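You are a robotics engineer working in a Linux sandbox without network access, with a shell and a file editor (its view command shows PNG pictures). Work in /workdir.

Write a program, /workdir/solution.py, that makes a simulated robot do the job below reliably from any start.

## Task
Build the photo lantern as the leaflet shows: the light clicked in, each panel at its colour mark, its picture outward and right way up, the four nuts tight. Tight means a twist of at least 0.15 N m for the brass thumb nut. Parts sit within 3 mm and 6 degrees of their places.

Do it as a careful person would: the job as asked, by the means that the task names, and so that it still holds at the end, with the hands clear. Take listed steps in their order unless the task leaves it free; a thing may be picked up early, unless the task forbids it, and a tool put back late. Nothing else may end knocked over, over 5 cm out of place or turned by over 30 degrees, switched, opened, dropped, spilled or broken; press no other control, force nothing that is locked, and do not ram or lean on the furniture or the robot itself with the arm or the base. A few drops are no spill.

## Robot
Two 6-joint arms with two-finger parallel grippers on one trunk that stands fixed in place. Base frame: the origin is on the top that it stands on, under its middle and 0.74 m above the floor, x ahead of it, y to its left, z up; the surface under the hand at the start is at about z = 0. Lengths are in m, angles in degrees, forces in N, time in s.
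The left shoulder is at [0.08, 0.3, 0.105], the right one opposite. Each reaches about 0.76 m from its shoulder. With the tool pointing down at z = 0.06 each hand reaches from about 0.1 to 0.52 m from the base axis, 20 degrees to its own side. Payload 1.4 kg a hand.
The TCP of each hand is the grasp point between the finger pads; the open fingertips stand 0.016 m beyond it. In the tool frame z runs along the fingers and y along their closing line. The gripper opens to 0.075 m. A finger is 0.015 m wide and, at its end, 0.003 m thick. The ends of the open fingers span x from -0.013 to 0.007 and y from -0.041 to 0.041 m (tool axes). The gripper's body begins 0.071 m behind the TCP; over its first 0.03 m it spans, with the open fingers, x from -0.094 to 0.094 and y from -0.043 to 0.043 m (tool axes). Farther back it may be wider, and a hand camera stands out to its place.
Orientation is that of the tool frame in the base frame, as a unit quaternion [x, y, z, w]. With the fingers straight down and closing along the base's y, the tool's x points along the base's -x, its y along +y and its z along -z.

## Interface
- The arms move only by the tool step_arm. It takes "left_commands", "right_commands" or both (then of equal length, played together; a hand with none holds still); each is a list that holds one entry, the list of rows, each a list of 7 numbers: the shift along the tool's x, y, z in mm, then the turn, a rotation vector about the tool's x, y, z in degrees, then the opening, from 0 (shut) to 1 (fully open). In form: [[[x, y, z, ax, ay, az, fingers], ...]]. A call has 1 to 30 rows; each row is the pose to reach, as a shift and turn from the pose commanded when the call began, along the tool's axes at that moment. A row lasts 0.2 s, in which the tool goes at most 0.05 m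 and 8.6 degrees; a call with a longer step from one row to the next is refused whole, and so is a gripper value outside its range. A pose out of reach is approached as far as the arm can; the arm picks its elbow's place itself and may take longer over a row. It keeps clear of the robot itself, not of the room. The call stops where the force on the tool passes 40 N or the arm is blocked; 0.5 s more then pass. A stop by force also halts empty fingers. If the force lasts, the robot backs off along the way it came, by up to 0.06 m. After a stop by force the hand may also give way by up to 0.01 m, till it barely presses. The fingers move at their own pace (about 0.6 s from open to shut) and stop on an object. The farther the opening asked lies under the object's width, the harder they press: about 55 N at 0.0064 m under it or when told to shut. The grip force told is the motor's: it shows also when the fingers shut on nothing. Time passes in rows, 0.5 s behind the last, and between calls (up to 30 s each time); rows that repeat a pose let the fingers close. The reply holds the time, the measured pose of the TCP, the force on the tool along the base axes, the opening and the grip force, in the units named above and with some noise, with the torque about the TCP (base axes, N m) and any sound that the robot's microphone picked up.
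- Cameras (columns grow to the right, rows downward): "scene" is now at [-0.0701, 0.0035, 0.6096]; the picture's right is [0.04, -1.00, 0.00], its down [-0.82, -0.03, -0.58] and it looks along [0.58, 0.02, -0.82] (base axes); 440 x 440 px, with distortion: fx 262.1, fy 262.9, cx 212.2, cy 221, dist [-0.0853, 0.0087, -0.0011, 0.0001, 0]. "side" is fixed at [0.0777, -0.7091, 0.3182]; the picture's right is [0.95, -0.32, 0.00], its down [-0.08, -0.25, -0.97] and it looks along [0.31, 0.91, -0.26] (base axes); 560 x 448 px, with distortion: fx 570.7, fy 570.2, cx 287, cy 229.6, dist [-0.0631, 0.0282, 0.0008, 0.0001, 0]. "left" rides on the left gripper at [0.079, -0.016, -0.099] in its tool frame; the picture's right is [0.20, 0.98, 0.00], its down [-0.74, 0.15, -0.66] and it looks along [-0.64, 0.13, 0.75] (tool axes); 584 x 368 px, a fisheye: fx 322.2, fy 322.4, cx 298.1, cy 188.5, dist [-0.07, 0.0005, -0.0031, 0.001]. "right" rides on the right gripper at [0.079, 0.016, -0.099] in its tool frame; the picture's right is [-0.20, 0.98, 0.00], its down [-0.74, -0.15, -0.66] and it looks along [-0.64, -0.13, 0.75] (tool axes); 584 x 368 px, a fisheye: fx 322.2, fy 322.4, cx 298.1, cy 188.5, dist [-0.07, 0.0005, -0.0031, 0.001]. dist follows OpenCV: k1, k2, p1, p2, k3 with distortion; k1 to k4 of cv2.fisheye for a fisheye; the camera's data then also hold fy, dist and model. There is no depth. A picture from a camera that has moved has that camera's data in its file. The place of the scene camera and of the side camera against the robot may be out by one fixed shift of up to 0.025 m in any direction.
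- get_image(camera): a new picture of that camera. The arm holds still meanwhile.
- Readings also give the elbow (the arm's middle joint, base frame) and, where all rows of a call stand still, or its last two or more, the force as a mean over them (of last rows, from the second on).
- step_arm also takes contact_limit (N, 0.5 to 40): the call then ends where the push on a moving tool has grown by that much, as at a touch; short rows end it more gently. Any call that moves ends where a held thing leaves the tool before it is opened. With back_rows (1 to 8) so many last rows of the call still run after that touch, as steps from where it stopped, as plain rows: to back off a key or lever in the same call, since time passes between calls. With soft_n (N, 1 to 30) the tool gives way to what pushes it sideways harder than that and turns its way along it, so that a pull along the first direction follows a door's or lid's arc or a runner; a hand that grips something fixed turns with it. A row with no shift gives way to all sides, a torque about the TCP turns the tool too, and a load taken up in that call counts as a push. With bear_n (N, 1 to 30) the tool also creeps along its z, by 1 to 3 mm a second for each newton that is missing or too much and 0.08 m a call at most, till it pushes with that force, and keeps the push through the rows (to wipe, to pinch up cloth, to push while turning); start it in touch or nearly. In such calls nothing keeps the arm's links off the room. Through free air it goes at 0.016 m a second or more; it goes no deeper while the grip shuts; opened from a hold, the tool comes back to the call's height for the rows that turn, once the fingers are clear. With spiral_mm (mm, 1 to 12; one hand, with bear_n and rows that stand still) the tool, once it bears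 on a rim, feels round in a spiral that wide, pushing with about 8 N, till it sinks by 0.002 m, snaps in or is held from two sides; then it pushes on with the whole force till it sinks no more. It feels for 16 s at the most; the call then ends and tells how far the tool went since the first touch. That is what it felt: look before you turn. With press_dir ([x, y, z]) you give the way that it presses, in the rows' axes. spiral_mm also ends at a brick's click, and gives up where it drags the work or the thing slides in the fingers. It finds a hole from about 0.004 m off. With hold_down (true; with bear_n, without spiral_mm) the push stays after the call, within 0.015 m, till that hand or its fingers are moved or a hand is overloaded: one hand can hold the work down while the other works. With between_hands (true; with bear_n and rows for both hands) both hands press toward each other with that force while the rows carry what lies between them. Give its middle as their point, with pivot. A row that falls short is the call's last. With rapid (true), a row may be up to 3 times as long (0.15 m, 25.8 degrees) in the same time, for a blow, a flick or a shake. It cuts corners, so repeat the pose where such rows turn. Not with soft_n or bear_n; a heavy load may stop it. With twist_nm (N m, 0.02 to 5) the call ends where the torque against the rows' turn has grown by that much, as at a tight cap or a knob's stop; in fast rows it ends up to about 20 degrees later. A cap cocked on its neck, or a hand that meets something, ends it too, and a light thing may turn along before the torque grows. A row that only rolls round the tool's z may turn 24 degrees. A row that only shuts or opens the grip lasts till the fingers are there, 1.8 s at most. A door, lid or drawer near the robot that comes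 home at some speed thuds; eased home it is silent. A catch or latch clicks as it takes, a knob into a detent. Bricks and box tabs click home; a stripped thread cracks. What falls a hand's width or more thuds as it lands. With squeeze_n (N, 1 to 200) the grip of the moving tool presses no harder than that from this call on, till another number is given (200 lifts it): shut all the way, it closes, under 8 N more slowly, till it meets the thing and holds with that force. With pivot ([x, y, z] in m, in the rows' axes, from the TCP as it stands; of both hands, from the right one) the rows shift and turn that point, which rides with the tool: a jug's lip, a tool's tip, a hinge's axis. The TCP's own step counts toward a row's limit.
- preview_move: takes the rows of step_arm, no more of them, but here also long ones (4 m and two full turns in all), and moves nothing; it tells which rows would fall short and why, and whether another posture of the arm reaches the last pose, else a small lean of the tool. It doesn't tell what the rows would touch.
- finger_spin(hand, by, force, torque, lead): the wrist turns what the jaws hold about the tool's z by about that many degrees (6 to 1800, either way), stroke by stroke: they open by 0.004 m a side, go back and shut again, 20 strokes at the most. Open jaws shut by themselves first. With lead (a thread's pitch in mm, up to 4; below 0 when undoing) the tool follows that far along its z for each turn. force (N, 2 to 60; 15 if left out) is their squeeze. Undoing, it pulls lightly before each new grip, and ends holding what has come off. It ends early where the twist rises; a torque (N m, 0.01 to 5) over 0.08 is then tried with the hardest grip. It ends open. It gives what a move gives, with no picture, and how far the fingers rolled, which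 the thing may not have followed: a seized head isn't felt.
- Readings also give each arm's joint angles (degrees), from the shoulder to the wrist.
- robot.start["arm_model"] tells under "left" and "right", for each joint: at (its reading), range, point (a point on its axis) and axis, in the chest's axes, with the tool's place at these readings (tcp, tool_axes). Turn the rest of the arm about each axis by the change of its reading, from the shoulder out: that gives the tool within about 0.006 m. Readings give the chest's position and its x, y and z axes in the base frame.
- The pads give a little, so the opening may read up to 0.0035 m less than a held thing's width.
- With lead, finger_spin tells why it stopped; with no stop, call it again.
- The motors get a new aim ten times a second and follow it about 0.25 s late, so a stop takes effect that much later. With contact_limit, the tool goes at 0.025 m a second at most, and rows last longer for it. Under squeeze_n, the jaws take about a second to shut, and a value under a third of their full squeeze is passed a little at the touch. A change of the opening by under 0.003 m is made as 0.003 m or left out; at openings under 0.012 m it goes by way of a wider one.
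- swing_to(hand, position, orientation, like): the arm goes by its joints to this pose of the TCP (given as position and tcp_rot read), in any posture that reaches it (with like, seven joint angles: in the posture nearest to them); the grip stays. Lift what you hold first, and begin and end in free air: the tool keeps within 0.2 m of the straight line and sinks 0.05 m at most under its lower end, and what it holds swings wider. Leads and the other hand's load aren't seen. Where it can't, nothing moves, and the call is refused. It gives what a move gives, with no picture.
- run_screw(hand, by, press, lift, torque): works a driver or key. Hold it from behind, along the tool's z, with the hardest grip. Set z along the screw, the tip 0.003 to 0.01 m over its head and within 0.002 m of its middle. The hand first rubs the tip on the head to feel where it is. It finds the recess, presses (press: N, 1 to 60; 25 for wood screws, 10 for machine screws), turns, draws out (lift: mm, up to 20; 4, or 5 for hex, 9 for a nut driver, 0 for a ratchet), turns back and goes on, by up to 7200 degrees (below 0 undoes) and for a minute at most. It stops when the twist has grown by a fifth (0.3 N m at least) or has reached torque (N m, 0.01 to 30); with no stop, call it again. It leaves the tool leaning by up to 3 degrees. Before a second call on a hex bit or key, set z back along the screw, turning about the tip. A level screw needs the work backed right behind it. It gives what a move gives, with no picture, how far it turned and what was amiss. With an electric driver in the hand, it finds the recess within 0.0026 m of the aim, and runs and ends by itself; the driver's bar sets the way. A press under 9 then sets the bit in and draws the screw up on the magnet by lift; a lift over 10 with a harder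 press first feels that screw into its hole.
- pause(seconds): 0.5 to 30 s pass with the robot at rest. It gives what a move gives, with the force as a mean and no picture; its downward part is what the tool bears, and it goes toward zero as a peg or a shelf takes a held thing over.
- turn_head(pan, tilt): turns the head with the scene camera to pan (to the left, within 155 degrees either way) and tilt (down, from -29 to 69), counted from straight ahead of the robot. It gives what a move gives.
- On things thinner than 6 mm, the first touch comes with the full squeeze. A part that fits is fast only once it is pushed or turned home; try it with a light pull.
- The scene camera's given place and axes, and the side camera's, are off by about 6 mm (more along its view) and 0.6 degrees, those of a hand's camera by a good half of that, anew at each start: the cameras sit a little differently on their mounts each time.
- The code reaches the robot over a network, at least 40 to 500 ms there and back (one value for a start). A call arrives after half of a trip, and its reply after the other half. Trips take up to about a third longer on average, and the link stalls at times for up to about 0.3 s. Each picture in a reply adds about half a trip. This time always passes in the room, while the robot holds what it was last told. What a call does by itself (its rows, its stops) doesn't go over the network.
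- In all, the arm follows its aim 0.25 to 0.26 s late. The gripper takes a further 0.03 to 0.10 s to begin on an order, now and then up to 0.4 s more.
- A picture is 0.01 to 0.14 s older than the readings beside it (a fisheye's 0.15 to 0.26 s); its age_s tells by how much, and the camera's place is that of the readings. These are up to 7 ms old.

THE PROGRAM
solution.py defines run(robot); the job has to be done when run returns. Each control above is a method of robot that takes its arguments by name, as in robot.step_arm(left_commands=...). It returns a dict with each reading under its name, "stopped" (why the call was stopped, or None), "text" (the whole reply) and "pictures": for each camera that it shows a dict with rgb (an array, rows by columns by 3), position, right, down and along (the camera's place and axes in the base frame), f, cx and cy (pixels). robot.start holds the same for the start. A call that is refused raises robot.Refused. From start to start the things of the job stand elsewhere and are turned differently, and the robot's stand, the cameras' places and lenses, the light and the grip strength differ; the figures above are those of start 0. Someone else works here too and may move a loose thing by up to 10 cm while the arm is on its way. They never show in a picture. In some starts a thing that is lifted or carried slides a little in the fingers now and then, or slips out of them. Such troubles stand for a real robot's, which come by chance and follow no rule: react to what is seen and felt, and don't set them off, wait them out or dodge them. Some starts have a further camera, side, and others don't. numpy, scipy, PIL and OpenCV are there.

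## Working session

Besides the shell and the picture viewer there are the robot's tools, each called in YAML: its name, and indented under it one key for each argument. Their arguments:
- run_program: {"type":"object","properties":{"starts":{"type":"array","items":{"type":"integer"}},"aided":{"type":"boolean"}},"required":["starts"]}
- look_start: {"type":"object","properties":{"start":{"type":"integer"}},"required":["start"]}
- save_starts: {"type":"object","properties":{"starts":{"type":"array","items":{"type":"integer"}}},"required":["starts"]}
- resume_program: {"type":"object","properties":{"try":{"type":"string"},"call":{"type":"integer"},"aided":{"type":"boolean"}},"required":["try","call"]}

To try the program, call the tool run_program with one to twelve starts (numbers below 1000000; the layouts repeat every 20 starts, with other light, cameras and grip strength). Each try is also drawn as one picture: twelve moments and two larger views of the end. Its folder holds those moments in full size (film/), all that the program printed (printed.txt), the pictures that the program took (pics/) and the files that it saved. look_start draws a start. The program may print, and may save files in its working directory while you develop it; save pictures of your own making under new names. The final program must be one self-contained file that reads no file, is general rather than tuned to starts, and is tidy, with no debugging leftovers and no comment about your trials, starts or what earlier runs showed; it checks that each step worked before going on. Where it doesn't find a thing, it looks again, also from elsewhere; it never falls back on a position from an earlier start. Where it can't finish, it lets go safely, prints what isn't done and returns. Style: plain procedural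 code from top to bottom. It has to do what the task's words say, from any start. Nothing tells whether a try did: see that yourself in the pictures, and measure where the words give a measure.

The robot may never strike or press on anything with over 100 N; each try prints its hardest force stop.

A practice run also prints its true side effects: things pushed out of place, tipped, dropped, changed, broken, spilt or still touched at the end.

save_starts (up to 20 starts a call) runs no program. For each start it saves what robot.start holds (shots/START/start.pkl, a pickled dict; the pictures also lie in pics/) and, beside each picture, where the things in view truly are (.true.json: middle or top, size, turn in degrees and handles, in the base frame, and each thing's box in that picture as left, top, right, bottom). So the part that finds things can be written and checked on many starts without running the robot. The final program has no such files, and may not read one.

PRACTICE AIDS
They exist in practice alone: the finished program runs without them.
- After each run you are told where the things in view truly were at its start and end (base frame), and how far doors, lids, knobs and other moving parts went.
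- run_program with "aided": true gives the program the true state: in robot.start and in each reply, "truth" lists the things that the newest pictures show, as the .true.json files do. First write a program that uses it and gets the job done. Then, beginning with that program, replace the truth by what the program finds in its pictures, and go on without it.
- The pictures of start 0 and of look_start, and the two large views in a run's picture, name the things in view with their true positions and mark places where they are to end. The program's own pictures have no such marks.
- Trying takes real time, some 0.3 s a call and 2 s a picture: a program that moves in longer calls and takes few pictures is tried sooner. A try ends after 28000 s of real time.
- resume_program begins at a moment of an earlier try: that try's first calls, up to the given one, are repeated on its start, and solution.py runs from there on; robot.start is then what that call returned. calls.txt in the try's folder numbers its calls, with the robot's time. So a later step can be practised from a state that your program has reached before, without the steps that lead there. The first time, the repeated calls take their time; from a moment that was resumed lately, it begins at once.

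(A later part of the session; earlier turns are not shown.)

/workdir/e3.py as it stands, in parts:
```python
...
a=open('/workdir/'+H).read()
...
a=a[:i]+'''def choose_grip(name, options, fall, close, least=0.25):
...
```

```bash
cd /workdir && cat src/hold.py
```

```text
# ---------------------------------------------------------------- picking up and fitting in

PAD, TIP = np.array([-2.0, 0.0, 7.5]), np.array([0, 0, FINGER_PROFILE[0, 0]])
# Heights over an opening: to carry a part there, and to line it up.
CARRY, HOVER = 22.0, 3.5
# How far a part may have slid in the fingers, along the tool's axes, and the base in its frame.
SLIDE = np.array([7.0, 0.3, 7.0, 0.5, 7.0, 0.5])
BASE_PLAY = np.array([0.5, 0.5, 0.03, 0.03, 0.03, 0.4])
GROUND = ("board", "room")
# Bearings of a hand's fingers against that of its arm, the best first.
ASIDE = np.array([0, 20, -20, 40, -40, 60, -60, 80, -80, 100, -100])
# The hands and poses with which the part now in work was gripped; a new attempt prefers others.
tried = []


def grip(point, yaw, lean):
    """The tool's pose, in a part's frame, with its pads at point."""
    return pose(point, facing(yaw, lean)) @ pose(-PAD)


def short_of(name, G, distance):
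    """The tool's pose so far short of a grip: above it, or straight back from a fallen part."""
    T = place_of(name) @ G
    return T @ pose((0, 0, -distance)) if things[name].get("fallen") else lifted(T, distance)


def askew(name, G):
    """The room that a part with flat faces needs between fingers that don't lie square to them."""
    return 10 * KINDS[kind_of(name)]["flat"] * np.sqrt(max(1 - np.max(G[:3, 1] ** 2), 0))


def ease_at(hand, stops, gap, around, close, least):
    """How easily a hand takes some poses: 1 with ample reach and room. It gives up once that is under least."""
    score, joints = 1.0, []
    for T in stops:
        q, margin = reach(hand, T)
        joints.append(q)
        score = min(score, margin / 5)
        if score <= least:
            return score
    for q in joints:
        score = min(score, clearance(hand, q, gap, around, close, False) / 9)
        if score <= least:
            break
    return score


def clear_of_robot(hand, name, G):
    """Whether the robot lets a hand come to a grip, give or take a little; it is asked for things close to it."""
    kind = KINDS[kind_of(name)]
    T = inv(from_robot()) @ place_of(name)
    if holder(name) or T[0, 3] > 240 and carry(T @ G, (0, 0, -150))[0] > 170:
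        return True
    for each in HANDS:
        rest(each, 40)
    stops = [reach(hand, pose((x, y, 0)) @ short_of(name, G, rise))[0]
             for rise in (kind["rise"], 0) for x, y in ring(0, 0, 6, 4)]
    way = np.linspace(arms[hand]["aim"], stops[0], 22)
    aims = np.clip([*way, *stops], *arms[hand]["limits"].T)
    return max(falls_short(hand, aims, kind["width"] + kind["spare"]), default=0) < len(way)


def choose_grip(name, options, fall, close, least=0.25):
    """The first of the options (hand, grip, goal) with reach, room and a view at both ends, or else the best."""
    start, around, kind = place_of(name), fixtures(), KINDS[kind_of(name)]
    best, at_start = (least, None), {}
    for hand, G, goal in options:
        room = (kind["width"] + min(kind["spare"], 12) + askew(name, G), around, (name, *close), best[0])
        key = (hand, G.tobytes())
        if key not in at_start:
            stops = [short_of(name, G, kind["rise"] * k) for k in (0, 1, 0.5)]
            score = ease_at(hand, stops, *room)
            if score > best[0]:
                score = min(score, 0.3 + len(in_view(hand, reach(hand, stops[1])[0], name)) / 50)
            repeats = sum(hand == used and np.abs(difference(stops[0], T)).max() < 14 for used, T in tried)
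            at_start[key] = score, 0.6 ** repeats
        score, freshness = at_start[key]
        if score * freshness > best[0]:
            score = min(score, ease_at(hand, [lifted(goal @ G, fall * k) for k in (0, 1, 0.5)], *room))
        if score * freshness > best[0] and not clear_of_robot(hand, name, G):
            at_start[key] = 0, 0
        elif score * freshness > best[0]:
            best = (score * freshness, (hand, G, goal))
            if best[0] >= 1:
                break
    if best[1] is None:
        raise Failed("no way was found to hold the %s" % name)
    tried.append((best[1][0], start @ best[1][1]))
    log("grip", name, best[0], best[1][0], "fingers", (start @ best[1][1])[:3, 2], best[1][1][:3, 3])  #DBG
    return best[1]


def take_hold(hand, name, point):
    """Notes a thing as held at its point: the pads centre it and square it to themselves."""
    kind = KINDS[kind_of(name)]
    things[name]["width"] = min(arms[hand]["gap"], kind["width"])
    if not holder(name):
        things[name]["start"] = place_of(name)
    X = inv(tool(hand)) @ place_of(name)
    across = X[1, :3]
    if name in POSTS and arms[hand]["gap"] > 25:
        squared = unit(np.sign(across) * (1, 1, 0))
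    elif kind["flat"]:
        k = (np.abs(across) / kind["shape"]["points"].max(0)).argmax()
        squared = np.eye(3)[k] * np.sign(across[k])
    else:
        squared = unit(across * (1, 1, 0))
    R = X[:3, :3] @ swing(squared, across)
    log("   held at", carry(X, point), "gap", arms[hand]["gap"], np.degrees(np.cross(squared, across)))  #DBG
    T = pose(carry(X, point) * (1, 0, 1), R) @ pose(-np.array(point))
    put(name, T, along_axes(T, (1.5, 0.25, 1.5, 0.4, 1.5, 0.4 if kind["flat"] else 1.5)), hand, middle=point)


def pick(hand, name, G):
    """Grips a thing, looking at it from a little way off and again between the fingers.

    Then it is lifted, or else the other hand, which held it, lets go."""
    kind, giver = KINDS[kind_of(name)], holder(name)
    width, rise, doubt = kind["width"], kind["rise"], doubt_of(name, kind["doubt"])
    narrow = width + kind["spare"] + askew(name, G)
    if not giver:
        rest(other(hand), 40 * (place_of(name)[1, 3] * SIDE_OF[hand] < 0))
    above = need(hand, short_of(name, G, rise), reach(hand, place_of(name) @ G)[0])
    around = obstacles(hand)
    wide = [gap for gap in (OPEN, (OPEN + narrow) / 2) if clearance(hand, above, gap, around, [name]) > 10]
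    travel(hand, above, (wide + [narrow])[0])
    loosen(name, doubt)
    if not observe([hand], name, doubt=doubt * 9):
        raise Failed("the %s wasn't where it had been" % name)
    for tolerance in (2.4, 3.2, 4.0):
        glide(hand, short_of(name, G, rise), jaws=narrow)
        glide(hand, short_of(name, G, rise * 0.45), 7)
        learn_sag(hand, 0.7)
        glide(hand, place_of(name) @ G, 5)
        learn_sag(hand, 0.3)
        loosen(name, doubt / 9)
        if sight([look(hand)], name, doubt * 4) == 0:
            break
        log("   arrived", difference(place_of(name) @ G, tool(hand)))  #DBG
        if np.linalg.norm(difference(place_of(name) @ G, tool(hand))[:3]) < tolerance:
            set_jaws(hand, 0)
            if max(width - 4.5, 0.4) < arms[hand]["gap"] < (narrow - 4 if things[name].get("fallen") else width + 1.5):
                take_hold(hand, name, carry(G, PAD))
                if giver:
                    set_jaws(giver, narrow)
                    glide(giver, tool(giver) @ pose((0, 0, -rise)), 7)
                else:
                    draw_off(hand, 28)
                return check_hold(name)
            log("   bad gap", arms[hand]["gap"])  #DBG
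            set_jaws(hand, narrow)
            break
    glide(hand, short_of(name, G, rise), 8)
    raise Failed("the %s wasn't gripped" % name)


def holding(name, T):
    """The tool's pose that puts the held thing at T."""
    return T @ inv(in_holder(name))


def check_hold(name):
    gap, width = arms[holder(name)]["gap"], things[name]["width"]
    if gap < max(width - 3, width / 2):
        raise Failed("the %s left the fingers" % name)


def measure_held(name, others=()):
    """Looks with both cameras at how the held thing lies in the fingers, and at the things it is to meet."""
    hand = holder(name)
    check_hold(name)
    loosen(name, doubt_of(name, SLIDE / 7))
    if not observe((hand, other(hand)), name, *others, doubt=doubt_of(name, SLIDE)):
        raise Failed("the %s isn't seen in the fingers" % name)


def bring(name, goal, height, others, later=()):
    """Takes the held thing to a height over its goal, and has the other hand watch it there."""
    hand = holder(name)
    if np.linalg.norm(off_goal(name, goal)[:2]) < 12:
        draw_off(hand, max(height + CARRY - off_goal(name, goal)[2], 1))
        with suppress(Failed):
            glide(hand, holding(name, lifted(goal, height + CARRY)), 7)
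    else:
        travel(hand, holding(name, lifted(goal, height + CARRY)))
    check_hold(name)
    later = [*later, *(need(hand, holding(name, lifted(goal, z))) for z in (height / 2, 0))]
    go_and_watch(other(hand), goal[:3, 3] + (0, 0, height + 10), [name, *others], later)
    measure_held(name, [thing for thing in others if thing != "base"])


def ramp_to(hand, q, gain):
    """Comes down to q the same way each time, so that friction leaves the same lag, and learns that lag."""
    arm = arms[hand]
    rise = jacobian(hand, q)[2]
    ways = np.where(np.abs(rise) > 0.4, np.sign(rise), 1)
    aim = q + arm["sag"] - ways * FRICTION
    aims = [aim + ways * (0.8, 1, 1, 0.9, 0.9, 0.9) * k for k in (1, 1, 1, 0.75, 0.5, 0.25, 0, 0, 0)]
    arm["goal"] = q
    play(hand, in_rows(hand, arm["aim"], np.clip(aims, arm["limits"][:, 0] + 0.2, arm["limits"][:, 1] - 0.2)))
    arm["sag"] += gain * np.clip(q - arm["q"], -0.8, 0.8)


def off_goal(name, T, point=(0, 0, 0)):
    return carry(place_of(name), point) - carry(T, point)


def depth_in(name, T, point=(0, 0, 0)):
    """How far a point of the held thing is down in the opening at T; 0 if it is beside it."""
    off = off_goal(name, T, point)
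    log("   depth", off, arms[holder(name)]["force"])  #DBG
    return -off[2] if np.hypot(off[0], off[1]) < 4 else 0.0


def sink(name, goal, points, tolerance, depth, others=()):
    """Brings points of the held thing just over their places at goal(), and lowers it by the shoulder alone.

    The other joints stay stuck where they are, so the thing comes down where it was measured.
    Returns how far it went in."""
    hand = holder(name)
    arm = arms[hand]
    points = np.array(points, float)
    shoulder = np.eye(6)[1]
    for n in range(18):
        q = need(hand, holding(name, goal()))
        shoulder_up = shoulder / jacobian(hand, q, carry(in_holder(name), points[0]))[2, 1]
        ramp_to(hand, q + shoulder_up * (HOVER + 2 * (n < 2)), max(0.8 / (1 + 0.4 * n), 0.25))
        if n == 1:
            measure_held(name, others)
        down = tool_at(hand, arm["q"] + shoulder * (q - arm["q"])) @ in_holder(name)
        miss = (carry(down, points) - carry(goal(), points)) @ goal()[:3, :2]
        log("   home", n, miss.ravel(), "z", off_goal(name, goal(), points[0])[2].round(1))  #DBG
        if n > 1 and (np.abs(miss) < np.array(tolerance) * (1 + n / 16)).all():
            break
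    way = shoulder_up * (off_goal(name, goal(), points[0])[2] + depth)
    arm["goal"] = arm["q"] - way
    play(hand, [arm["aim"] - way * k for k in (0.2, 0.4, 0.6, 0.8, 1, 1)])
    return depth_in(name, goal(), points[0])


def wiggle(name, T, size, spin, pivot=(0, 0, 0)):
    """Circles the held thing's aim round T, so that it can fall into a hole that it stands on."""
    hand = holder(name)
    path = [arms[hand]["goal"]]
    for k in range(25):
        r, a = min(1, (k + 1) / 8, (24 - k) / 5), k * np.pi / 4
        shake = pose(r * np.multiply(size, (np.cos(a), np.sin(a), 0)), turn(r * spin * np.sin(0.7 * a)))
        path.append(need(hand, holding(name, T @ pose(pivot) @ shake @ pose(-np.array(pivot))), path[-1]))
    follow(hand, path[1:])
    loosen("base", BASE_PLAY)


def enter(name, goal, points, tolerance, depth, enough, others=()):
    """Sinks the held thing into the opening at goal(); after a miss it feels round, and later aims a little aside.

    A soft arm that presses on a rim slides off its aim, which the next search allows for."""
    slide = np.zeros(2)
    for attempt, aside in enumerate([(0, 0), (0, 0), *ring(0, 0, 1.8, 5)]):
        if sink(name, lambda: pose((*aside, 0)) @ goal(), points, tolerance, depth, others) > enough:
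            return
        centre = pose((*aside - slide, -depth)) @ goal()
        wiggle(name, centre, 2.5 + attempt / 4, 1.5)
        if depth_in(name, goal(), points[0]) > enough:
            return
        slide = np.clip(off_goal(name, centre)[:2], -3, 3)
        glide(holder(name), holding(name, lifted(goal(), 9)))
    raise Failed("the %s didn't go in" % name)


def lower(name, T):
    """Lowers a held thing, which is guided, to T; wiggles it where it hangs."""
    hand = holder(name)
    stuck = 0
    while off_goal(name, T)[2] > 1.2 + 2.5 * stuck:
        if stuck == 4:
            raise Failed("the %s stuck on its way down" % name)
        level = max(off_goal(name, T)[2] - (18 if stuck else 32), 0)
        glide(hand, holding(name, lifted(T, level - 2.5)), 7)
        if off_goal(name, T)[2] - level > (3 if level else 1.2):
            stuck += 1
            wiggle(name, lifted(T, max(off_goal(name, T)[2] - 6, -3)), 1 + stuck / 2, 1.0 + stuck)
        log("   lower", level, difference(place_of(name), T), arms[hand]["force"], stuck)  #DBG


def press(hand, tip, force, rows=6):
    """Leans the joints' aims off their places so that a point of the tool pushes straight down with force."""
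    arm = arms[hand]
    torques = np.degrees(jacobian(hand, arm["q"], tip)[2]) * -force / 1000
    aim = np.clip(arm["q"] + arm["sag"] + torques / STIFFNESS, arm["limits"][:, 0] + 0.2, arm["limits"][:, 1] - 0.2)
    arm["goal"] = arm["q"].copy()
    play(hand, in_rows(hand, arm["aim"], np.linspace(arm["aim"], aim, rows + 1)[1:]))


def ease(hand):
    """Takes the aims back to where the joints are, so that the hand pushes on nothing."""
    arm = arms[hand]
    arm["goal"] = arm["q"].copy()
    play(hand, in_rows(hand, arm["aim"], np.linspace(arm["aim"], arm["q"] + arm["sag"], 4)[1:]))


def resting(name, R, spot):
    """The pose, with the axes R, in which a part touches the ground at spot."""
    shape = KINDS[kind_of(name)]["shape"]
    return pose(spot - (*(R @ shape["centre"])[:2], (shape["points"] @ R[2]).min()), R)


def touch_down(name, goal):
    """Takes the held part to its goal on the mat, going on downward till it must have touched."""
    hand = holder(name)
    travel(hand, holding(name, lifted(goal, 25)))
    check_hold(name)
    observe([hand], name, doubt=doubt_of(name, SLIDE))
    glide(hand, holding(name, lifted(goal, 7)), 6)
    learn_sag(hand, 1.0)
    glide(hand, holding(name, lifted(goal, -4)), 2.5)
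    log("   touch down", difference(place_of(name), goal), arms[hand]["force"])  #DBG


def let_go(name, sigma, rise, spare=10.0):
    """Opens the fingers a little and draws them off upward."""
    hand = holder(name)
    ease(hand)
    put(name, place_of(name), sigma)
    loosen("base", BASE_PLAY)
    set_jaws(hand, things[name]["width"] + spare)
    draw_off(hand, rise)


def free_spots(name, hand):
    """The places on the mat, on a hand's own side and if possible near it, with the most room round them."""
    around = all_but(fixtures(), name, "board", *BOUNDS)
    size = things[name]["shape"]["radius"]
    found = []
    for xs, ys in (((-55, -25, -80), (185, 150, 220, 255, 285)), ((10, 115), (120, 290, 60, 0, 205))):
        spots = [np.array([x, y * SIDE_OF[hand], MAT_TOP]) for x in xs for y in ys]
        room = [min(65, *(distance(carry(inv(T), [spot + (0, 0, 10)]), shape) - size for shape, T in around))
                for spot in spots]
        found += [spots[k] for k in np.argsort(-np.array(room), kind="stable") if room[k] > 12 - size / 5]
    return found[:3]


def tipping_grips(name, change):
    """Ways to take a round part and set it on a free spot with its top tipped upward by change.

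    A hand leans farthest both ways when it faces well aside of its arm, so that is how the part is set down."""
    start, kind = place_of(name), KINDS[kind_of(name)]
    options = []
    for hand in nearest_hands(start[:3, 3]):
        if 25 < tilt_of(start) < 155:
            yaws = [(heading(way * start[:3, 2]), way) for way in (-1, 1)]
        else:
            yaws = [(yaw, way) for yaw in bearing(hand, start[:3, 3]) + ASIDE for way in ((-1, 1) if change else (1,))]
        for spot, (yaw, way) in product(free_spots(name, hand), yaws):
            for last in [8 + way * 44] if change > 45 else (22, 10, 32, 0, -12, 42, 54, -26):
                first, point = last - way * change, np.array([0, 0, kind["grip"]])
                R = start[:3, :3].T @ facing(yaw, first)
                for lean in (first, last):
                    up = R @ facing(0, lean)[2]
                    point += up * max(13.3 + lean / 40 - point @ up + (kind["shape"]["points"] @ up).min(), 0)
                options += [(hand, pose(point, R) @ pose(-PAD),
                             resting(name, facing(bearing(hand, spot) + off, last) @ R.T, spot))
                            for off in (65, -65, 80, -80) + (30, -30) * (change <= 45)]
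    return options


def put_down(name, goals=()):
    """Sets the held part on the mat, at a goal or else just as it is held, lets go, and looks how it lies."""
    spots = free_spots(name, holder(name))
    for goal in [*goals, *(resting(name, place_of(name)[:3, :3], spot) for spot in spots)]:
        with suppress(Failed):
            touch_down(name, goal)
            break
    else:
        raise Failed("the %s couldn't be set down" % name)
    let_go(name, (2, 2, 1, 1, 1, 1), KINDS[kind_of(name)]["rise"], 14)
    middle = carry(place_of(name), things[name]["shape"]["centre"])
    yaw = heading(place_of(name)[:3, 2 if 25 < tilt_of(goal) < 155 else 0])
    if not inspect(name, ways_to_lie(kind_of(name), *middle[:2], yaw)):
        raise Failed("the %s isn't where it was set down" % name)


def shove(name):
    """Pushes a part out into the open with the shut fingers, and finds it again; False if there is no way to."""
    start, shape, around = place_of(name), things[name]["shape"], fixtures()
    others = {key: part for key, part in around.items() if key != name}
    middle, points = carry(start, shape["centre"]), carry(start, shape["points"])
    aims = [aim for aim in middle + np.outer((-3, 1, 5), (0, 0, 1)) if room_at([aim + (0, 0, 2)], name) < 0]
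    best = (0.2, None)
    for way in [turn(yaw)[:, 0] for yaw in range(0, 360, 20)]:
        swept = [points + way * far + (x, y, 3) for far in (10, 25, 45) for x, y in ring(0, 0, far / 4, 6)]
        if min(room_at(np.vstack(swept), key) for key in others) < 0:
            continue
        for aim, hand, lean, aside in product(aims, nearest_hands(middle), (15, 35, 50), (0, 40, -40, 80, -80)):
            back = next(far for far in range(0, 100, 2) if room_at([aim - way * far], name) > 7)
            T = pose(aim - way * back, facing(bearing(hand, aim) + aside, lean)) @ pose(-TIP)
            stops = [lifted(T, 35), T, pose(way * 35) @ T]
            score = ease_at(hand, stops[:2], 0, around, (name,), best[0]) if best[0] < 1 else 0
            if score > best[0]:
                score = min(score, ease_at(hand, stops[2:], 0, others, (), best[0]))
                best = max(best, (score, (hand, inv(start) @ stops)), key=lambda pair: pair[0])
    log("shove", name, best[0], best[1] and (best[1][0], (start @ best[1][1])[1:, :3, 3]))  #DBG
    if best[1] is None:
        return False
    hand, stops = best[1]
    rest(other(hand), 40)
    travel(hand, start @ stops[0], 0)
    if not observe([hand], name, doubt=doubt_of(name, KINDS[kind_of(name)]["doubt"])):
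        raise Failed("the %s wasn't where it had been" % name)
    for T in place_of(name) @ stops:
        glide(hand, T, 4)
    del things[name]
    draw_off(hand, 50)
    locate(name, False)
    return True


def stray_grip(name, options, fall):
    """Chooses among the options() for a part that lies astray; while none of them is good, it is pushed clear."""
    for _ in range(2):
        with suppress(Failed):
            return choose_grip(name, options(), fall, GROUND, 0.45)
        if not shove(name):
            break
    return choose_grip(name, options(), fall, GROUND)


def set_aside(name):
    """Tips a part upward by up to a quarter turn, or else lays it where it can be taken better."""
    tilt = tilt_of(place_of(name))
    try:
        changes_of_tilt = [tilt - 90 * (tilt > 135) - short for short in (6, 14) if tilt > 25]
        options = [option for change in changes_of_tilt for option in tipping_grips(name, change)]
        hand, G, goal = choose_grip(name, options, 25, GROUND, 0.65)
    except Failed:
        hand, G, goal = stray_grip(name, lambda: tipping_grips(name, 0), 25)
    things[name].pop("goal", None)
    pick(hand, name, G)
    put_down(name, [goal @ pose(R=turn(rvec(G @ in_holder(name))[2]))])


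def take(name, grips_for, fall, close):
    """Picks a part up, unless it is held so already, with one of the grips (hand, grip, goal) for the way it stands.

    One that has fallen over or stands out of reach is first set aside."""
    if holder(name):
        if "goal" in things[name]:
            return
        put_down(name)
    for attempt in range(6):
        start = place_of(name)
        try:
            least = 0.7 if name in NUTS and not attempt else 0.25
            hand, G, goal = choose_grip(name, grips_for(start) if tilt_of(start) < 25 else [], fall, close, least)
        except Failed:
            set_aside(name)
            continue
        things[name]["goal"] = goal
        return pick(hand, name, G)
    raise Failed("the %s couldn't be stood upright" % name)
```

```bash
cd /workdir && python3 - <<'E'
import cv2,numpy as np
d='/workdir/runs/032_start248/pics/'
fs=['375_left','376_right','382_scene','385_right','386_right','390_right','391_right','399_scene','402_right']
ims=[]
for f in fs:
    im=cv2.imread(d+f+'.png'); im=im[120:330,80:400] if 'scene' in f else im[::-1,::-1]; im=cv2.resize(im,(584,368)).copy(); cv2.putText(im,f,(5,20),0,.6,(0,255,255),2); ims.append(im)
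cv2.imwrite('/workdir/view/a.png',np.vstack([np.hstack(ims[i:i+3]) for i in range(0,len(ims),3)]))
E
```

```text
(no output)
```

View /workdir/view/a.png

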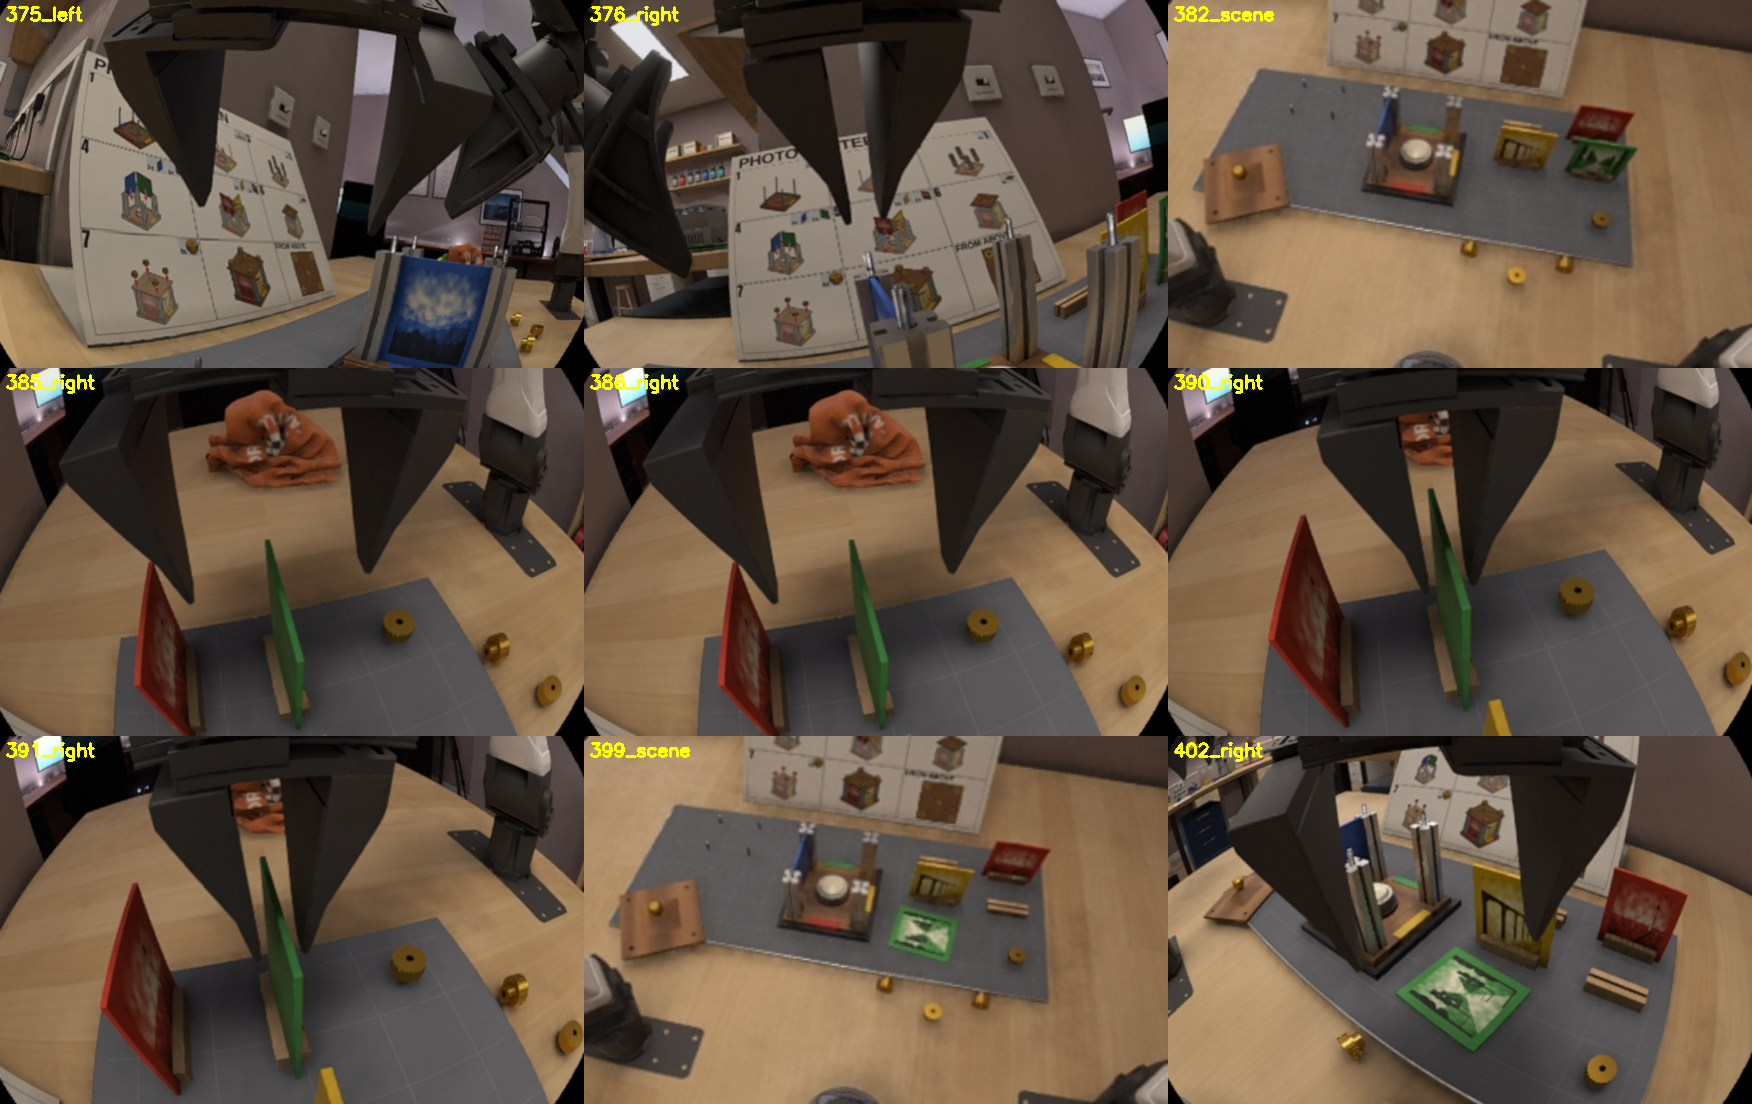

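```bash
cd /workdir && cat src/right.py src/job.py; sed -n 1,218p src/steps.py | sed -n '/def panel_grips/,/def fit_roof/p' | head -120
```

```text
# ---------------------------------------------------------------- bringing a fallen post or panel the right way up

def middle_of(name):
    return pose(things[name]["shape"]["centre"])


def flips_of(name):
    """The four ways in which a post or a panel fills the same outline."""
    return [middle_of(name) @ pose(R=rot(half_turn)) @ inv(middle_of(name)) for half_turn in 180 * np.eye(4, 3)]


def note_flipped(name, flip):
    X = in_holder(name) @ flip
    put(name, X, along_axes(X, SLIDE / 7), holder(name), middle=carry(inv(X), PAD))


def edge_grips(name, edges, depth, tip=0.0):
    """Grips so deep over these edges of a panel (0 is its top, 2 its foot), with the fingers tipped off its plane."""
    return [middle_of(name) @ pose(R=rot((90 * k, 0, 0))) @ pose((0, along, (PANEL_HEIGHT / 2, 38.4)[k % 2] - depth))
            @ pose(R=facing(yaw, lean) @ rot((tip, 0, 0))) @ pose(-PAD)
            for lean in (0, 25, -25, 50, -50) for along in (0, 24, -24) for k in edges for yaw in (90, -90)
            if along * lean * yaw <= 0]


def cross_grips(name, places, shorts=(0,), roll=0.0):
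    """Grips across a post, so far from its middle and so far short of its axis, rolled off its faces."""
    return [middle_of(name) @ pose((0, 0, along), facing(side + roll, lean, spin)) @ pose(-PAD - (0, 0, short))
            for short in shorts for along in places for lean in (90, 70, 110, 50, 130, 25, 155)
            for side in range(0, 360, 90) for spin in (0, 180) if along * (lean - 90) < 600]


def fallen_grips(name):
    """Ways to take a post across, or a panel by an edge; it swings square to the fingers as it is lifted."""
    start = place_of(name)
    if name in POSTS:
        grips = [G for roll in (0, 20, -20, 40, -40) for G in cross_grips(name, (-28, 28, -12, 12), (0, 4, 8), roll)
                 if (start @ G)[2, 2] < -0.7]
    else:
        grips = [G for tip in (0, 15, -15, 30, -30, 45, -45) for G in edge_grips(name, range(4), 9, tip)
                 if (start @ G)[2, 2] < -0.45 and (start @ G)[2, 1] * tip >= 0]
    return [(hand, G, lifted(start, 30)) for G in grips for hand in nearest_hands(start[:3, 3])]


def meeting_point(height):
    return carry(from_robot(), (280, 0, height))


def likeness(name, pic, T, blockers):
    """How much the face of a panel at T in a camera looks as it did in its stand, up to 1."""
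    uv, shown = face_in(pic, T, blockers)
    pattern = pattern_of(pic, uv)
    return max([0.0] + [np.corrcoef(pattern[shown & known], before[shown & known])[0, 1]
                        for before, known in faces[name] if (shown & known).sum() > 300])


def orient(name):
    """Shows the held panel's faces to the other hand's camera, and learns where its picture's top is."""
    hand, spot, flips = holder(name), meeting_point(190), flips_of(name)
    scores = np.zeros(len(flips))
    for lean, spin in product((80, 65), (90, -90)):
        rest(other(hand))
        travel(hand, pose(spot, facing(bearing(hand, spot), lean, spin)) @ pose((0, 0, -40)))
        go_and_watch(other(hand), (place_of(name) @ middle_of(name))[:3, 3], [name])
        measure_held(name)
        pic, parts = look(other(hand)), blockers_for(other(hand))
        T, blockers = parts[name][1], all_but(parts, name)
        scores = np.maximum(scores, [likeness(name, pic, T @ flip, blockers) for flip in flips])
        log("orient", scores)  #DBG
        if scores.max() > max(0.5, np.sort(scores)[-2] + 0.15):
            return note_flipped(name, flips[scores.argmax()])
    raise Failed("the picture on the %s wasn't recognised" % name)


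def hand_over(name, choices):
    """Passes the held part to the other hand, by the best of the choices (ease, grip, goal); False if it can't."""
    giver, spot, kind = holder(name), meeting_point(250), KINDS[kind_of(name)]
    taker, around = other(giver), fixtures()
    gap, back = kind["width"] + kind["spare"], pose((0, 0, -kind["rise"] - 3))
    poses = np.array([pose(spot, R) for R in Rotation.random(2500, random_state=0).as_matrix()]) @ inv(middle_of(name))
    ahead = {hand: facing(bearing(hand, spot), 60)[:, 2] for hand in HANDS}
    best = (0.4, None)
    for most, G, goal in choices:
        comfort = np.minimum((poses @ G)[:, :3, 2] @ ahead[taker], holding(name, poses)[:, :3, 2] @ ahead[giver])
        for T in poses[np.argsort(-comfort)[:25]]:
            held, score = holding(name, T), most
            if score > best[0]:
                score = min(score, ease_at(giver, [held, held @ back], gap, around, (), best[0]))
            if score > best[0]:
                both = {**around, **dict(enumerate(arm_parts(giver, reach(giver, held)[0], gap)))}
                score = min(score, ease_at(taker, [T @ G, T @ G @ back], gap, both, (), best[0]))
            if score > best[0]:
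                best = (score, (G, T, goal))
    log("hand over", giver, best[0], best[1] and (six(best[1][1]), best[1][0][:3, 3]))  #DBG
    if best[1] is None:
        return False
    G, T, goal = best[1]
    rest(taker)
    travel(giver, holding(name, T))
    check_hold(name)
    observe(HANDS, name, doubt=doubt_of(name, SLIDE))
    pick(taker, name, G)
    things[name].update(goal=goal, fallen=goal is None)
    return True


def right_up(name, options, fall, close):
    """Picks a fallen part up, and passes it from hand to hand until it is held as one of the options has it."""
    kind = KINDS[kind_of(name)]
    if not holder(name):
        hand, G, _ = stray_grip(name, lambda: fallen_grips(name), 20)
        pick(hand, name, G)
    if name in PANELS:
        orient(name)
    for _ in range(4):
        if name in POSTS and carry(inv(in_holder(name)), PAD)[2] > POST_HEIGHT / 2:
            note_flipped(name, flips_of(name)[0])
        room = (kind["width"] + 12, fixtures(), close, 0.25)
        eases = [(ease_at(hand, [lifted(goal @ G, z) for z in (0, fall / 2, fall)], *room), G, goal)
                 for hand, G, goal in options if hand != holder(name)]
        if hand_over(name, [(0.25 + 0.75 * ease, G, goal) for ease, G, goal in eases if ease > 0.25]):
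            return
        between = cross_grips(name, (34,)) if name in POSTS else edge_grips(name, (2, 1, 3), 14)
        if not hand_over(name, [(1, G, None) for G in between]):
            break
    raise Failed("the %s couldn't be turned the right way up" % name)


# ---------------------------------------------------------------- the job

def regroup(name):
    """After a failure: a part that has left the fingers may be at either end of its way, or else anywhere."""
    if not holder(name):
        return
    try:
        check_hold(name)
        loosen(name, doubt_of(name, SLIDE / 3))
    except Failed:
        log("LOST", name)  #DBG
        spot, thing = place_of(name)[:2, 3], things[name]
        ends = [T for T in (thing["start"], thing.get("goal")) if T is not None and np.hypot(*(spot - T[:2, 3])) < 15]
        if ends:
            put_loose(name, pose((*spot, ends[0][2, 3]), ends[0]))
        else:
            del things[name]


def place(name, goal, fit, again):
    """Fits a part at its goal, unless it is there already, and checks it."""
    def done():
        seen = sits(name, goal, 3.5 if name in NUTS else 2.0)
        return link["snapped"] if name == "light" else seen

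    if not done():
        if not again and name not in loose:
            link["before"] = (survey(name)[0], place_of(name))
        elif not holder(name):
            locate(name, again)
        fit(name, goal)
        if not done():
            raise Failed("the %s doesn't sit in its place" % name)
    if name in loose:
        loose.remove(name)


def insist(name, goal, fit):
    """Does a step, and tries again after a failure."""
    tried.clear()
    misled.clear()
    for attempt in range(6):
        try:
            place(name, goal, fit, attempt > 0)
            return tighten(name, goal[:2, 3]) if name in NUTS else None
        except Failed:
            import sys; log("FAILED", sys.exc_info()[1])  #DBG
            regroup(name)
            if attempt == 5:
                raise


def leaflet(panels):
    """The steps in their order: the words for each, its part, the part's goal on the base, and how it is done."""
    steps = [("the light", "light", pose((0, 0, LIGHT_SEAT)), fit_light)]
    for n, (k, rod) in enumerate(((1, 3), (2, 0), (0, 2), (3, 1))):
        steps.append(("post %d" % (n + 1), POSTS[k], pose((*RODS[rod], FLOOR)), fit_post))
    for colour in ("blue", "green", "yellow", "red"):
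        goal = pose(R=turn(SIDES[colour])) @ pose((45, 0, BASE_TOP))
        steps.append(("the %s panel" % colour, panels.get(colour), goal, fit_panel))
    steps.append(("the roof", "roof", pose((0, 0, POST_TOP)), fit_roof))
    for n, rod in enumerate(RODS[[0, 3, 1, 2]]):
        steps.append(("nut %d" % (n + 1), NUTS[n], pose((*rod, ROOF_TOP + 3)), set_nut))
    return steps


def stand_down():
    """Sets down what is still held, opens the fingers and parks both arms, as far as that can be done."""
    for hand in HANDS:
        for name in load_of(hand):
            spots = free_spots(name, hand) + free_spots(name, other(hand))
            for goal in [*(resting(name, place_of(name)[:3, :3], spot) for spot in spots), things[name]["start"]]:
                with suppress(Failed):
                    touch_down(name, goal)
                    break
            with suppress(Failed):
                let_go(name, np.full(6, 5.0), 60, 14)
    for hand in HANDS:
        with suppress(Failed):
            set_jaws(hand, max(arms[hand]["jaws"], arms[hand]["gap"] + 10))
            rest(hand)


def run(robot):
    steps = leaflet({})
    try:
        find_kit(robot)
        checkpoint("kit")  #DBG
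        loose.extend(["light", "roof", *NUTS])
        steps = leaflet(read_panels())
        steps = dev_steps(steps)  #DBG
        while steps:
            insist(*steps[0][1:])
            checkpoint(steps[0][1].replace(" ", ""))  #DBG
            steps.pop(0)
        print("The lantern is built.")
    except Exception as trouble:
        import traceback; log(traceback.format_exc())  #DBG
        print("Stopped: %s. Not done: %s." % (trouble, ", ".join(step[0] for step in steps)))
        log("GAVE UP", trouble)  #DBG
    if "base" in things:
        stand_down()
```

```bash
cd /workdir && cat src/plan.py
```

```text
# ---------------------------------------------------------------- reach, clearance and routes

def facing(yaw, lean=0.0, spin=0.0):
    """Fingers leaning from straight down toward the bearing yaw, then turned by spin about themselves."""
    return turn(yaw) @ rot((0, -lean, 0)) @ turn(spin) @ rot((0, 180, 0))


def lifted(T, height):
    return pose((0, 0, height)) @ T


def foot_of(hand):
    return carry(from_robot(), arms[hand]["points"][0])


def bearing(hand, point):
    """Bearing of a point of the kit's frame from an arm's foot."""
    return heading(np.array(point[:2]) - foot_of(hand)[:2])


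def nearest_hands(point):
    return sorted(HANDS, key=lambda hand: np.linalg.norm(foot_of(hand)[:2] - point[:2]))


def reach(hand, T, near=None):
    """Joint readings that put the tool at T, and their margin to the joints' ends."""
    plain = inv(from_robot()) @ T
    if near is None:
        ahead = heading(carry(plain, (-44, 0, -170)) - arms[hand]["points"][0])
        spin = wrap(np.degrees(np.arctan2(-plain[0, 1], plain[1, 1])) - ahead)
        guess = (-SIDE_OF[hand] * ahead, 15, 85, 60, 90, SIDE_OF[hand] * spin)
        near, margin = solve(hand, lambda q: chain(hand, q)[0], plain, guess)
        if margin < -12:
            return near, margin
    return solve(hand, lambda q: tool_at(hand, q), T, near)


def need(hand, T, near=None):
    q, margin = reach(hand, T, arms[hand]["goal"] if near is None else near)
    if margin < 0:
        raise Failed("a pose is out of the %s arm's reach" % hand)
    return q


def obstacles(hand, later=()):
    """All that an arm can run into: by name the things that it doesn't hold, by number the other arm's parts.

    The other arm counts where it is and in its later postures."""
    parts = {name: (thing["shape"], place_of(name)) for name, thing in things.items() if thing["hand"] != hand}
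    arm = arms[other(hand)]
    parts.update(enumerate(part for q in (arm["q"], *later) for part in arm_parts(other(hand), q, arm["jaws"])))
    return parts


def fixtures():
    """The things that no hand holds."""
    return {name: (thing["shape"], place_of(name)) for name, thing in things.items() if not thing["hand"]}


def distance(points, shape):
    return min((points @ planes[:, :3].T + planes[:, 3]).max(1).min() for planes in shape["solids"])


def room_at(points, name):
    """How far points of the kit's frame stay from a thing."""
    return distance(carry(inv(place_of(name)), points), things[name]["shape"])


def clearance(hand, q, gap, around, close=(), load=True):
    """How far the arm and its load stay from the obstacles, up to 30 mm; those it works on count as 7 mm farther."""
    moving = arm_parts(hand, q, gap)
    moving += [(thing["shape"], moving[0][1] @ in_holder(name))
               for name, thing in things.items() if load and thing["hand"] == hand]
    carried = np.arange(len(moving)) >= 8
    centres = np.array([carry(T, shape["centre"]) for shape, T in moving])
    radii = np.array([shape["radius"] for shape, _ in moving])
    upper_arm = carry(from_robot(), np.linspace(*chain(hand, q)[1][1:3], 8))
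    least = min(30, distance(carry(inv(moving[0][1]), upper_arm), CAMERAS[hand]) - 36)
    for name, (shape, T) in around.items():
        back = inv(T)
        extra = 7 if name in close else 0 if isinstance(name, str) else -30 if shape is JOINT else -12
        local = carry(back, centres)
        bounds = np.min([(local @ planes[:, :3].T + planes[:, 3]).max(1) for planes in shape["solids"]], 0) - radii
        extra += 30 * ((name == "robot") & carried)
        for k in np.nonzero(bounds + extra < least)[0]:
            part, between = moving[k][0], back @ moving[k][1]
            least = min(least, extra[k] + distance(carry(between, part["points"]), shape),
                        extra[k] + distance(carry(inv(between), shape["points"]), part))
    return least


def joint_path(hand, q0, q1):
    ends = difference(chain(hand, q1)[0], chain(hand, q0)[0])
    n = int(max(np.linalg.norm(ends[:3]) / 26, np.linalg.norm(ends[3:]) / 6.5, np.abs(q1 - q0).max() / 6)) + 1
    return list(np.linspace(q0, q1, n + 1)[1:])


def straight_path(hand, T, step=12.0, start=None):
    q = arms[hand]["goal"] if start is None else start
    T0 = tool_at(hand, q)
    way = difference(T, T0)
    n = int(max(np.linalg.norm(way[:3]) / step, np.linalg.norm(way[3:]) / 6)) + 1
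    path = []
    for k in range(1, n + 1):
        q = need(hand, pose(T0[:3, 3] + way[:3] * k / n, rot(way[3:] * k / n) @ T0[:3, :3]), q)
        path.append(q)
    return path


def glide(hand, T, step=12.0, jaws=None):
    """To T in a straight line, by so many mm a row."""
    follow(hand, straight_path(hand, T, step), jaws)


def rest_joints(hand):
    foot = foot_of(hand)
    return reach(hand, pose((foot[0] + 235, foot[1], 250), facing(0, 28)))[0]


def raised(hand, q):
    """Postures above q and back toward the arm's foot, leaning as far forward as the wrist needs for their height."""
    T = tool_at(hand, q)
    ahead = turn(bearing(hand, T[:3, 3]))
    found = []
    for back, height in ((0, 30), (0, 75), (0, 130), (50, 40), (90, 110)):
        for lean in (0, 10, 22, 36):
            R = ahead @ rot((0, -lean, 0)) @ ahead.T @ T[:3, :3]
            above, margin = reach(hand, pose(T[:3, 3] + ahead @ (-back, 0, height), R), q)
            if margin > 1:
                found.append(above)
                break
    return found


def draw_off(hand, rise, jaws=None):
    """Lifts a hand straight up; it leans forward where the wrist needs that."""
    T = tool(hand)
    ahead = turn(bearing(hand, T[:3, 3]))
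    path = [arms[hand]["goal"]]
    lean = 0.0
    for height in np.linspace(0, rise, int(rise / 8) + 2)[1:]:
        for lean in lean + np.arange(5) * 2.0:
            R = ahead @ rot((0, -lean, 0)) @ ahead.T @ T[:3, :3]
            q, margin = reach(hand, pose(T[:3, 3] + (0, 0, height), R), path[-1])
            if margin > 0.5:
                path.append(q)
                break
    follow(hand, path[1:] or path, jaws)


def route(hand, goal, gap):
    """The shortest way to the joint angles goal, by a few postures between, that keeps clear of everything."""
    around = obstacles(hand)
    starts, ends = [arms[hand]["goal"], *raised(hand, arms[hand]["goal"])], [goal, *raised(hand, goal)]
    nodes = starts + ends + [rest_joints(hand)]
    last, rest = len(starts), len(nodes) - 1
    limits = [(tool_at(hand, q)[:3, 3], clearance(hand, q, gap, around) - 1.5) for q in (starts[0], goal)]
    if limits[1][1] < -3:
        raise Failed("the %s arm has no room at its goal" % hand)

    @cache
    def slack_of(a, b, growth):
        """The room that is lacking from one posture to another, where more is wanted the farther from both ends."""
        slack = 0.0
        for q in np.linspace(nodes[a], nodes[b], 2 * len(joint_path(hand, nodes[a], nodes[b])) + 1)[1:]:
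            point = tool_at(hand, q)[:3, 3]
            wanted = min(18, *(room + growth * np.linalg.norm(point - end) for end, room in limits))
            slack = min(slack, clearance(hand, q, gap, around) - wanted)
            if slack < -6:
                break
        return slack

    ways = [list(dict.fromkeys([0, a, *middle, b, last])) for a in range(last) for b in range(last, rest)
            for middle in ((), (rest,))]
    ways.sort(key=lambda way: sum(np.linalg.norm(nodes[a] - nodes[b]) + 4 for a, b in zip(way, way[1:])))
    barred = []
    for (growth, least), way in product(((0.12, 0), (0.12, -3), (0.12, -6), (0.03, -3)), ways):
        legs = list(zip(way, way[1:]))
        if way not in barred and len(barred) < 10 and all(slack_of(a, b, growth) >= least for a, b in legs):
            log("   route", hand, way, growth, least)  #DBG
            path = [q for a, b in legs for q in joint_path(hand, nodes[a], nodes[b]) + [nodes[b]]]
            if not falls_short(hand, path[::-(len(path) // 30 + 1)][::-1], gap):
                return path
            barred.append(way)
    raise Failed("the %s arm found no free way" % hand)


def load_of(hand):
    return [name for name in things if holder(name) == hand]


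def come_clear(hand):
    """Lifts a hand straight up for as long as it, or what it holds, is within something."""
    around = {name: part for name, part in fixtures().items() if name not in BOUNDS}
    for _ in range(6):
        if clearance(hand, arms[hand]["goal"], arms[hand]["gap"], around) < min(
                0, clearance(hand, arms[hand]["goal"], arms[hand]["gap"], {})):
            log("   come clear", hand)  #DBG
            draw_off(hand, 20)


def travel(hand, goal, jaws=None, make_way=True):
    """Through free air to a pose or to joint angles; the other arm is parked first if it is in the way."""
    if np.ndim(goal) == 2:
        goal = need(hand, goal, reach(hand, goal)[0])
    come_clear(hand)
    gap = arms[hand]["gap"] if jaws is None else jaws
    try:
        path = route(hand, goal, gap)
    except Failed:
        if not make_way or load_of(other(hand)):
            raise
        log("   make way", hand)  #DBG
        rest(other(hand), 40, False)
        path = route(hand, goal, gap)
    follow(hand, path, jaws)
    learn_sag(hand)


def rest(hand, aside=0.0, make_way=True):
    """Parks an arm high up, swung outward by at least so many degrees."""
    q = rest_joints(hand)
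    q[0] = min(q[0] - aside, arms[hand]["goal"][0]) if np.abs(arms[hand]["goal"] - q)[1:].max() < 3 else q[0] - aside
    if np.abs(arms[hand]["goal"] - q).max() > 3:
        travel(hand, q, None, make_way)


def view_pose(hand, target, R, away, below=14.0, aside=0.0):
    """Tool pose with the axes R whose camera sees target so far away, and so many degrees off its axis."""
    way = rot((below, aside, 0)) @ (0, 0, 1)
    return pose(np.array(target, float) - R @ carry(mount_of(hand), way * away), R)


def in_view(hand, q, name):
    """The points of a thing's edges, in the kit's frame, that a hand's camera would see from the joint angles q."""
    parts = blockers_for(hand, q)
    shape, T = parts[name]
    seen = visible_pieces(link["robot"].start["pictures"][hand], shape, T, all_but(parts, name))
    return carry(tool_at(hand, q) @ mount_of(hand) @ T, seen[:, :3])


def go_and_watch(hand, target, names, later=(), distances=(170, 205, 240, 280, 330)):
    """Takes an empty hand to where its camera sees most of the named things near the point target.

    Where it can't face them, it looks past them."""
    around = obstacles(hand, later)
    yaws = bearing(hand, target) + np.array([0, 30, -30, 60, -60])
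    for asides in ((0,), (-30, 30)):
        views = []
        for aside, yaw, lean in product(asides, yaws, (14, 28, 42, 55, 66)):
            for away in distances:
                q, margin = reach(hand, view_pose(hand, target, facing(yaw, lean), away, 12, aside))
                if margin < 2 or clearance(hand, q, OPEN, around) < 16:
                    continue
                offs = [np.linalg.norm(in_view(hand, q, name) - target, axis=1) for name in names]
                shown = np.array([0.5 + (1 / (1 + (off / 40) ** 2)).sum() for off in offs])
                if len(offs[0]) >= 16:
                    views.append((-(150 / away) ** 2 * shown.prod() ** (1.5 / len(names)), yaw, lean, away, aside, q))
                break
        for view in sorted(views, key=lambda view: view[0])[:5]:
            log("   watch", hand, names, np.array(view[:5]))  #DBG
            with suppress(Failed):
                travel(hand, view[-1], OPEN, False)
                return True
    log("   NO VIEW", hand, names)  #DBG
    return False
```

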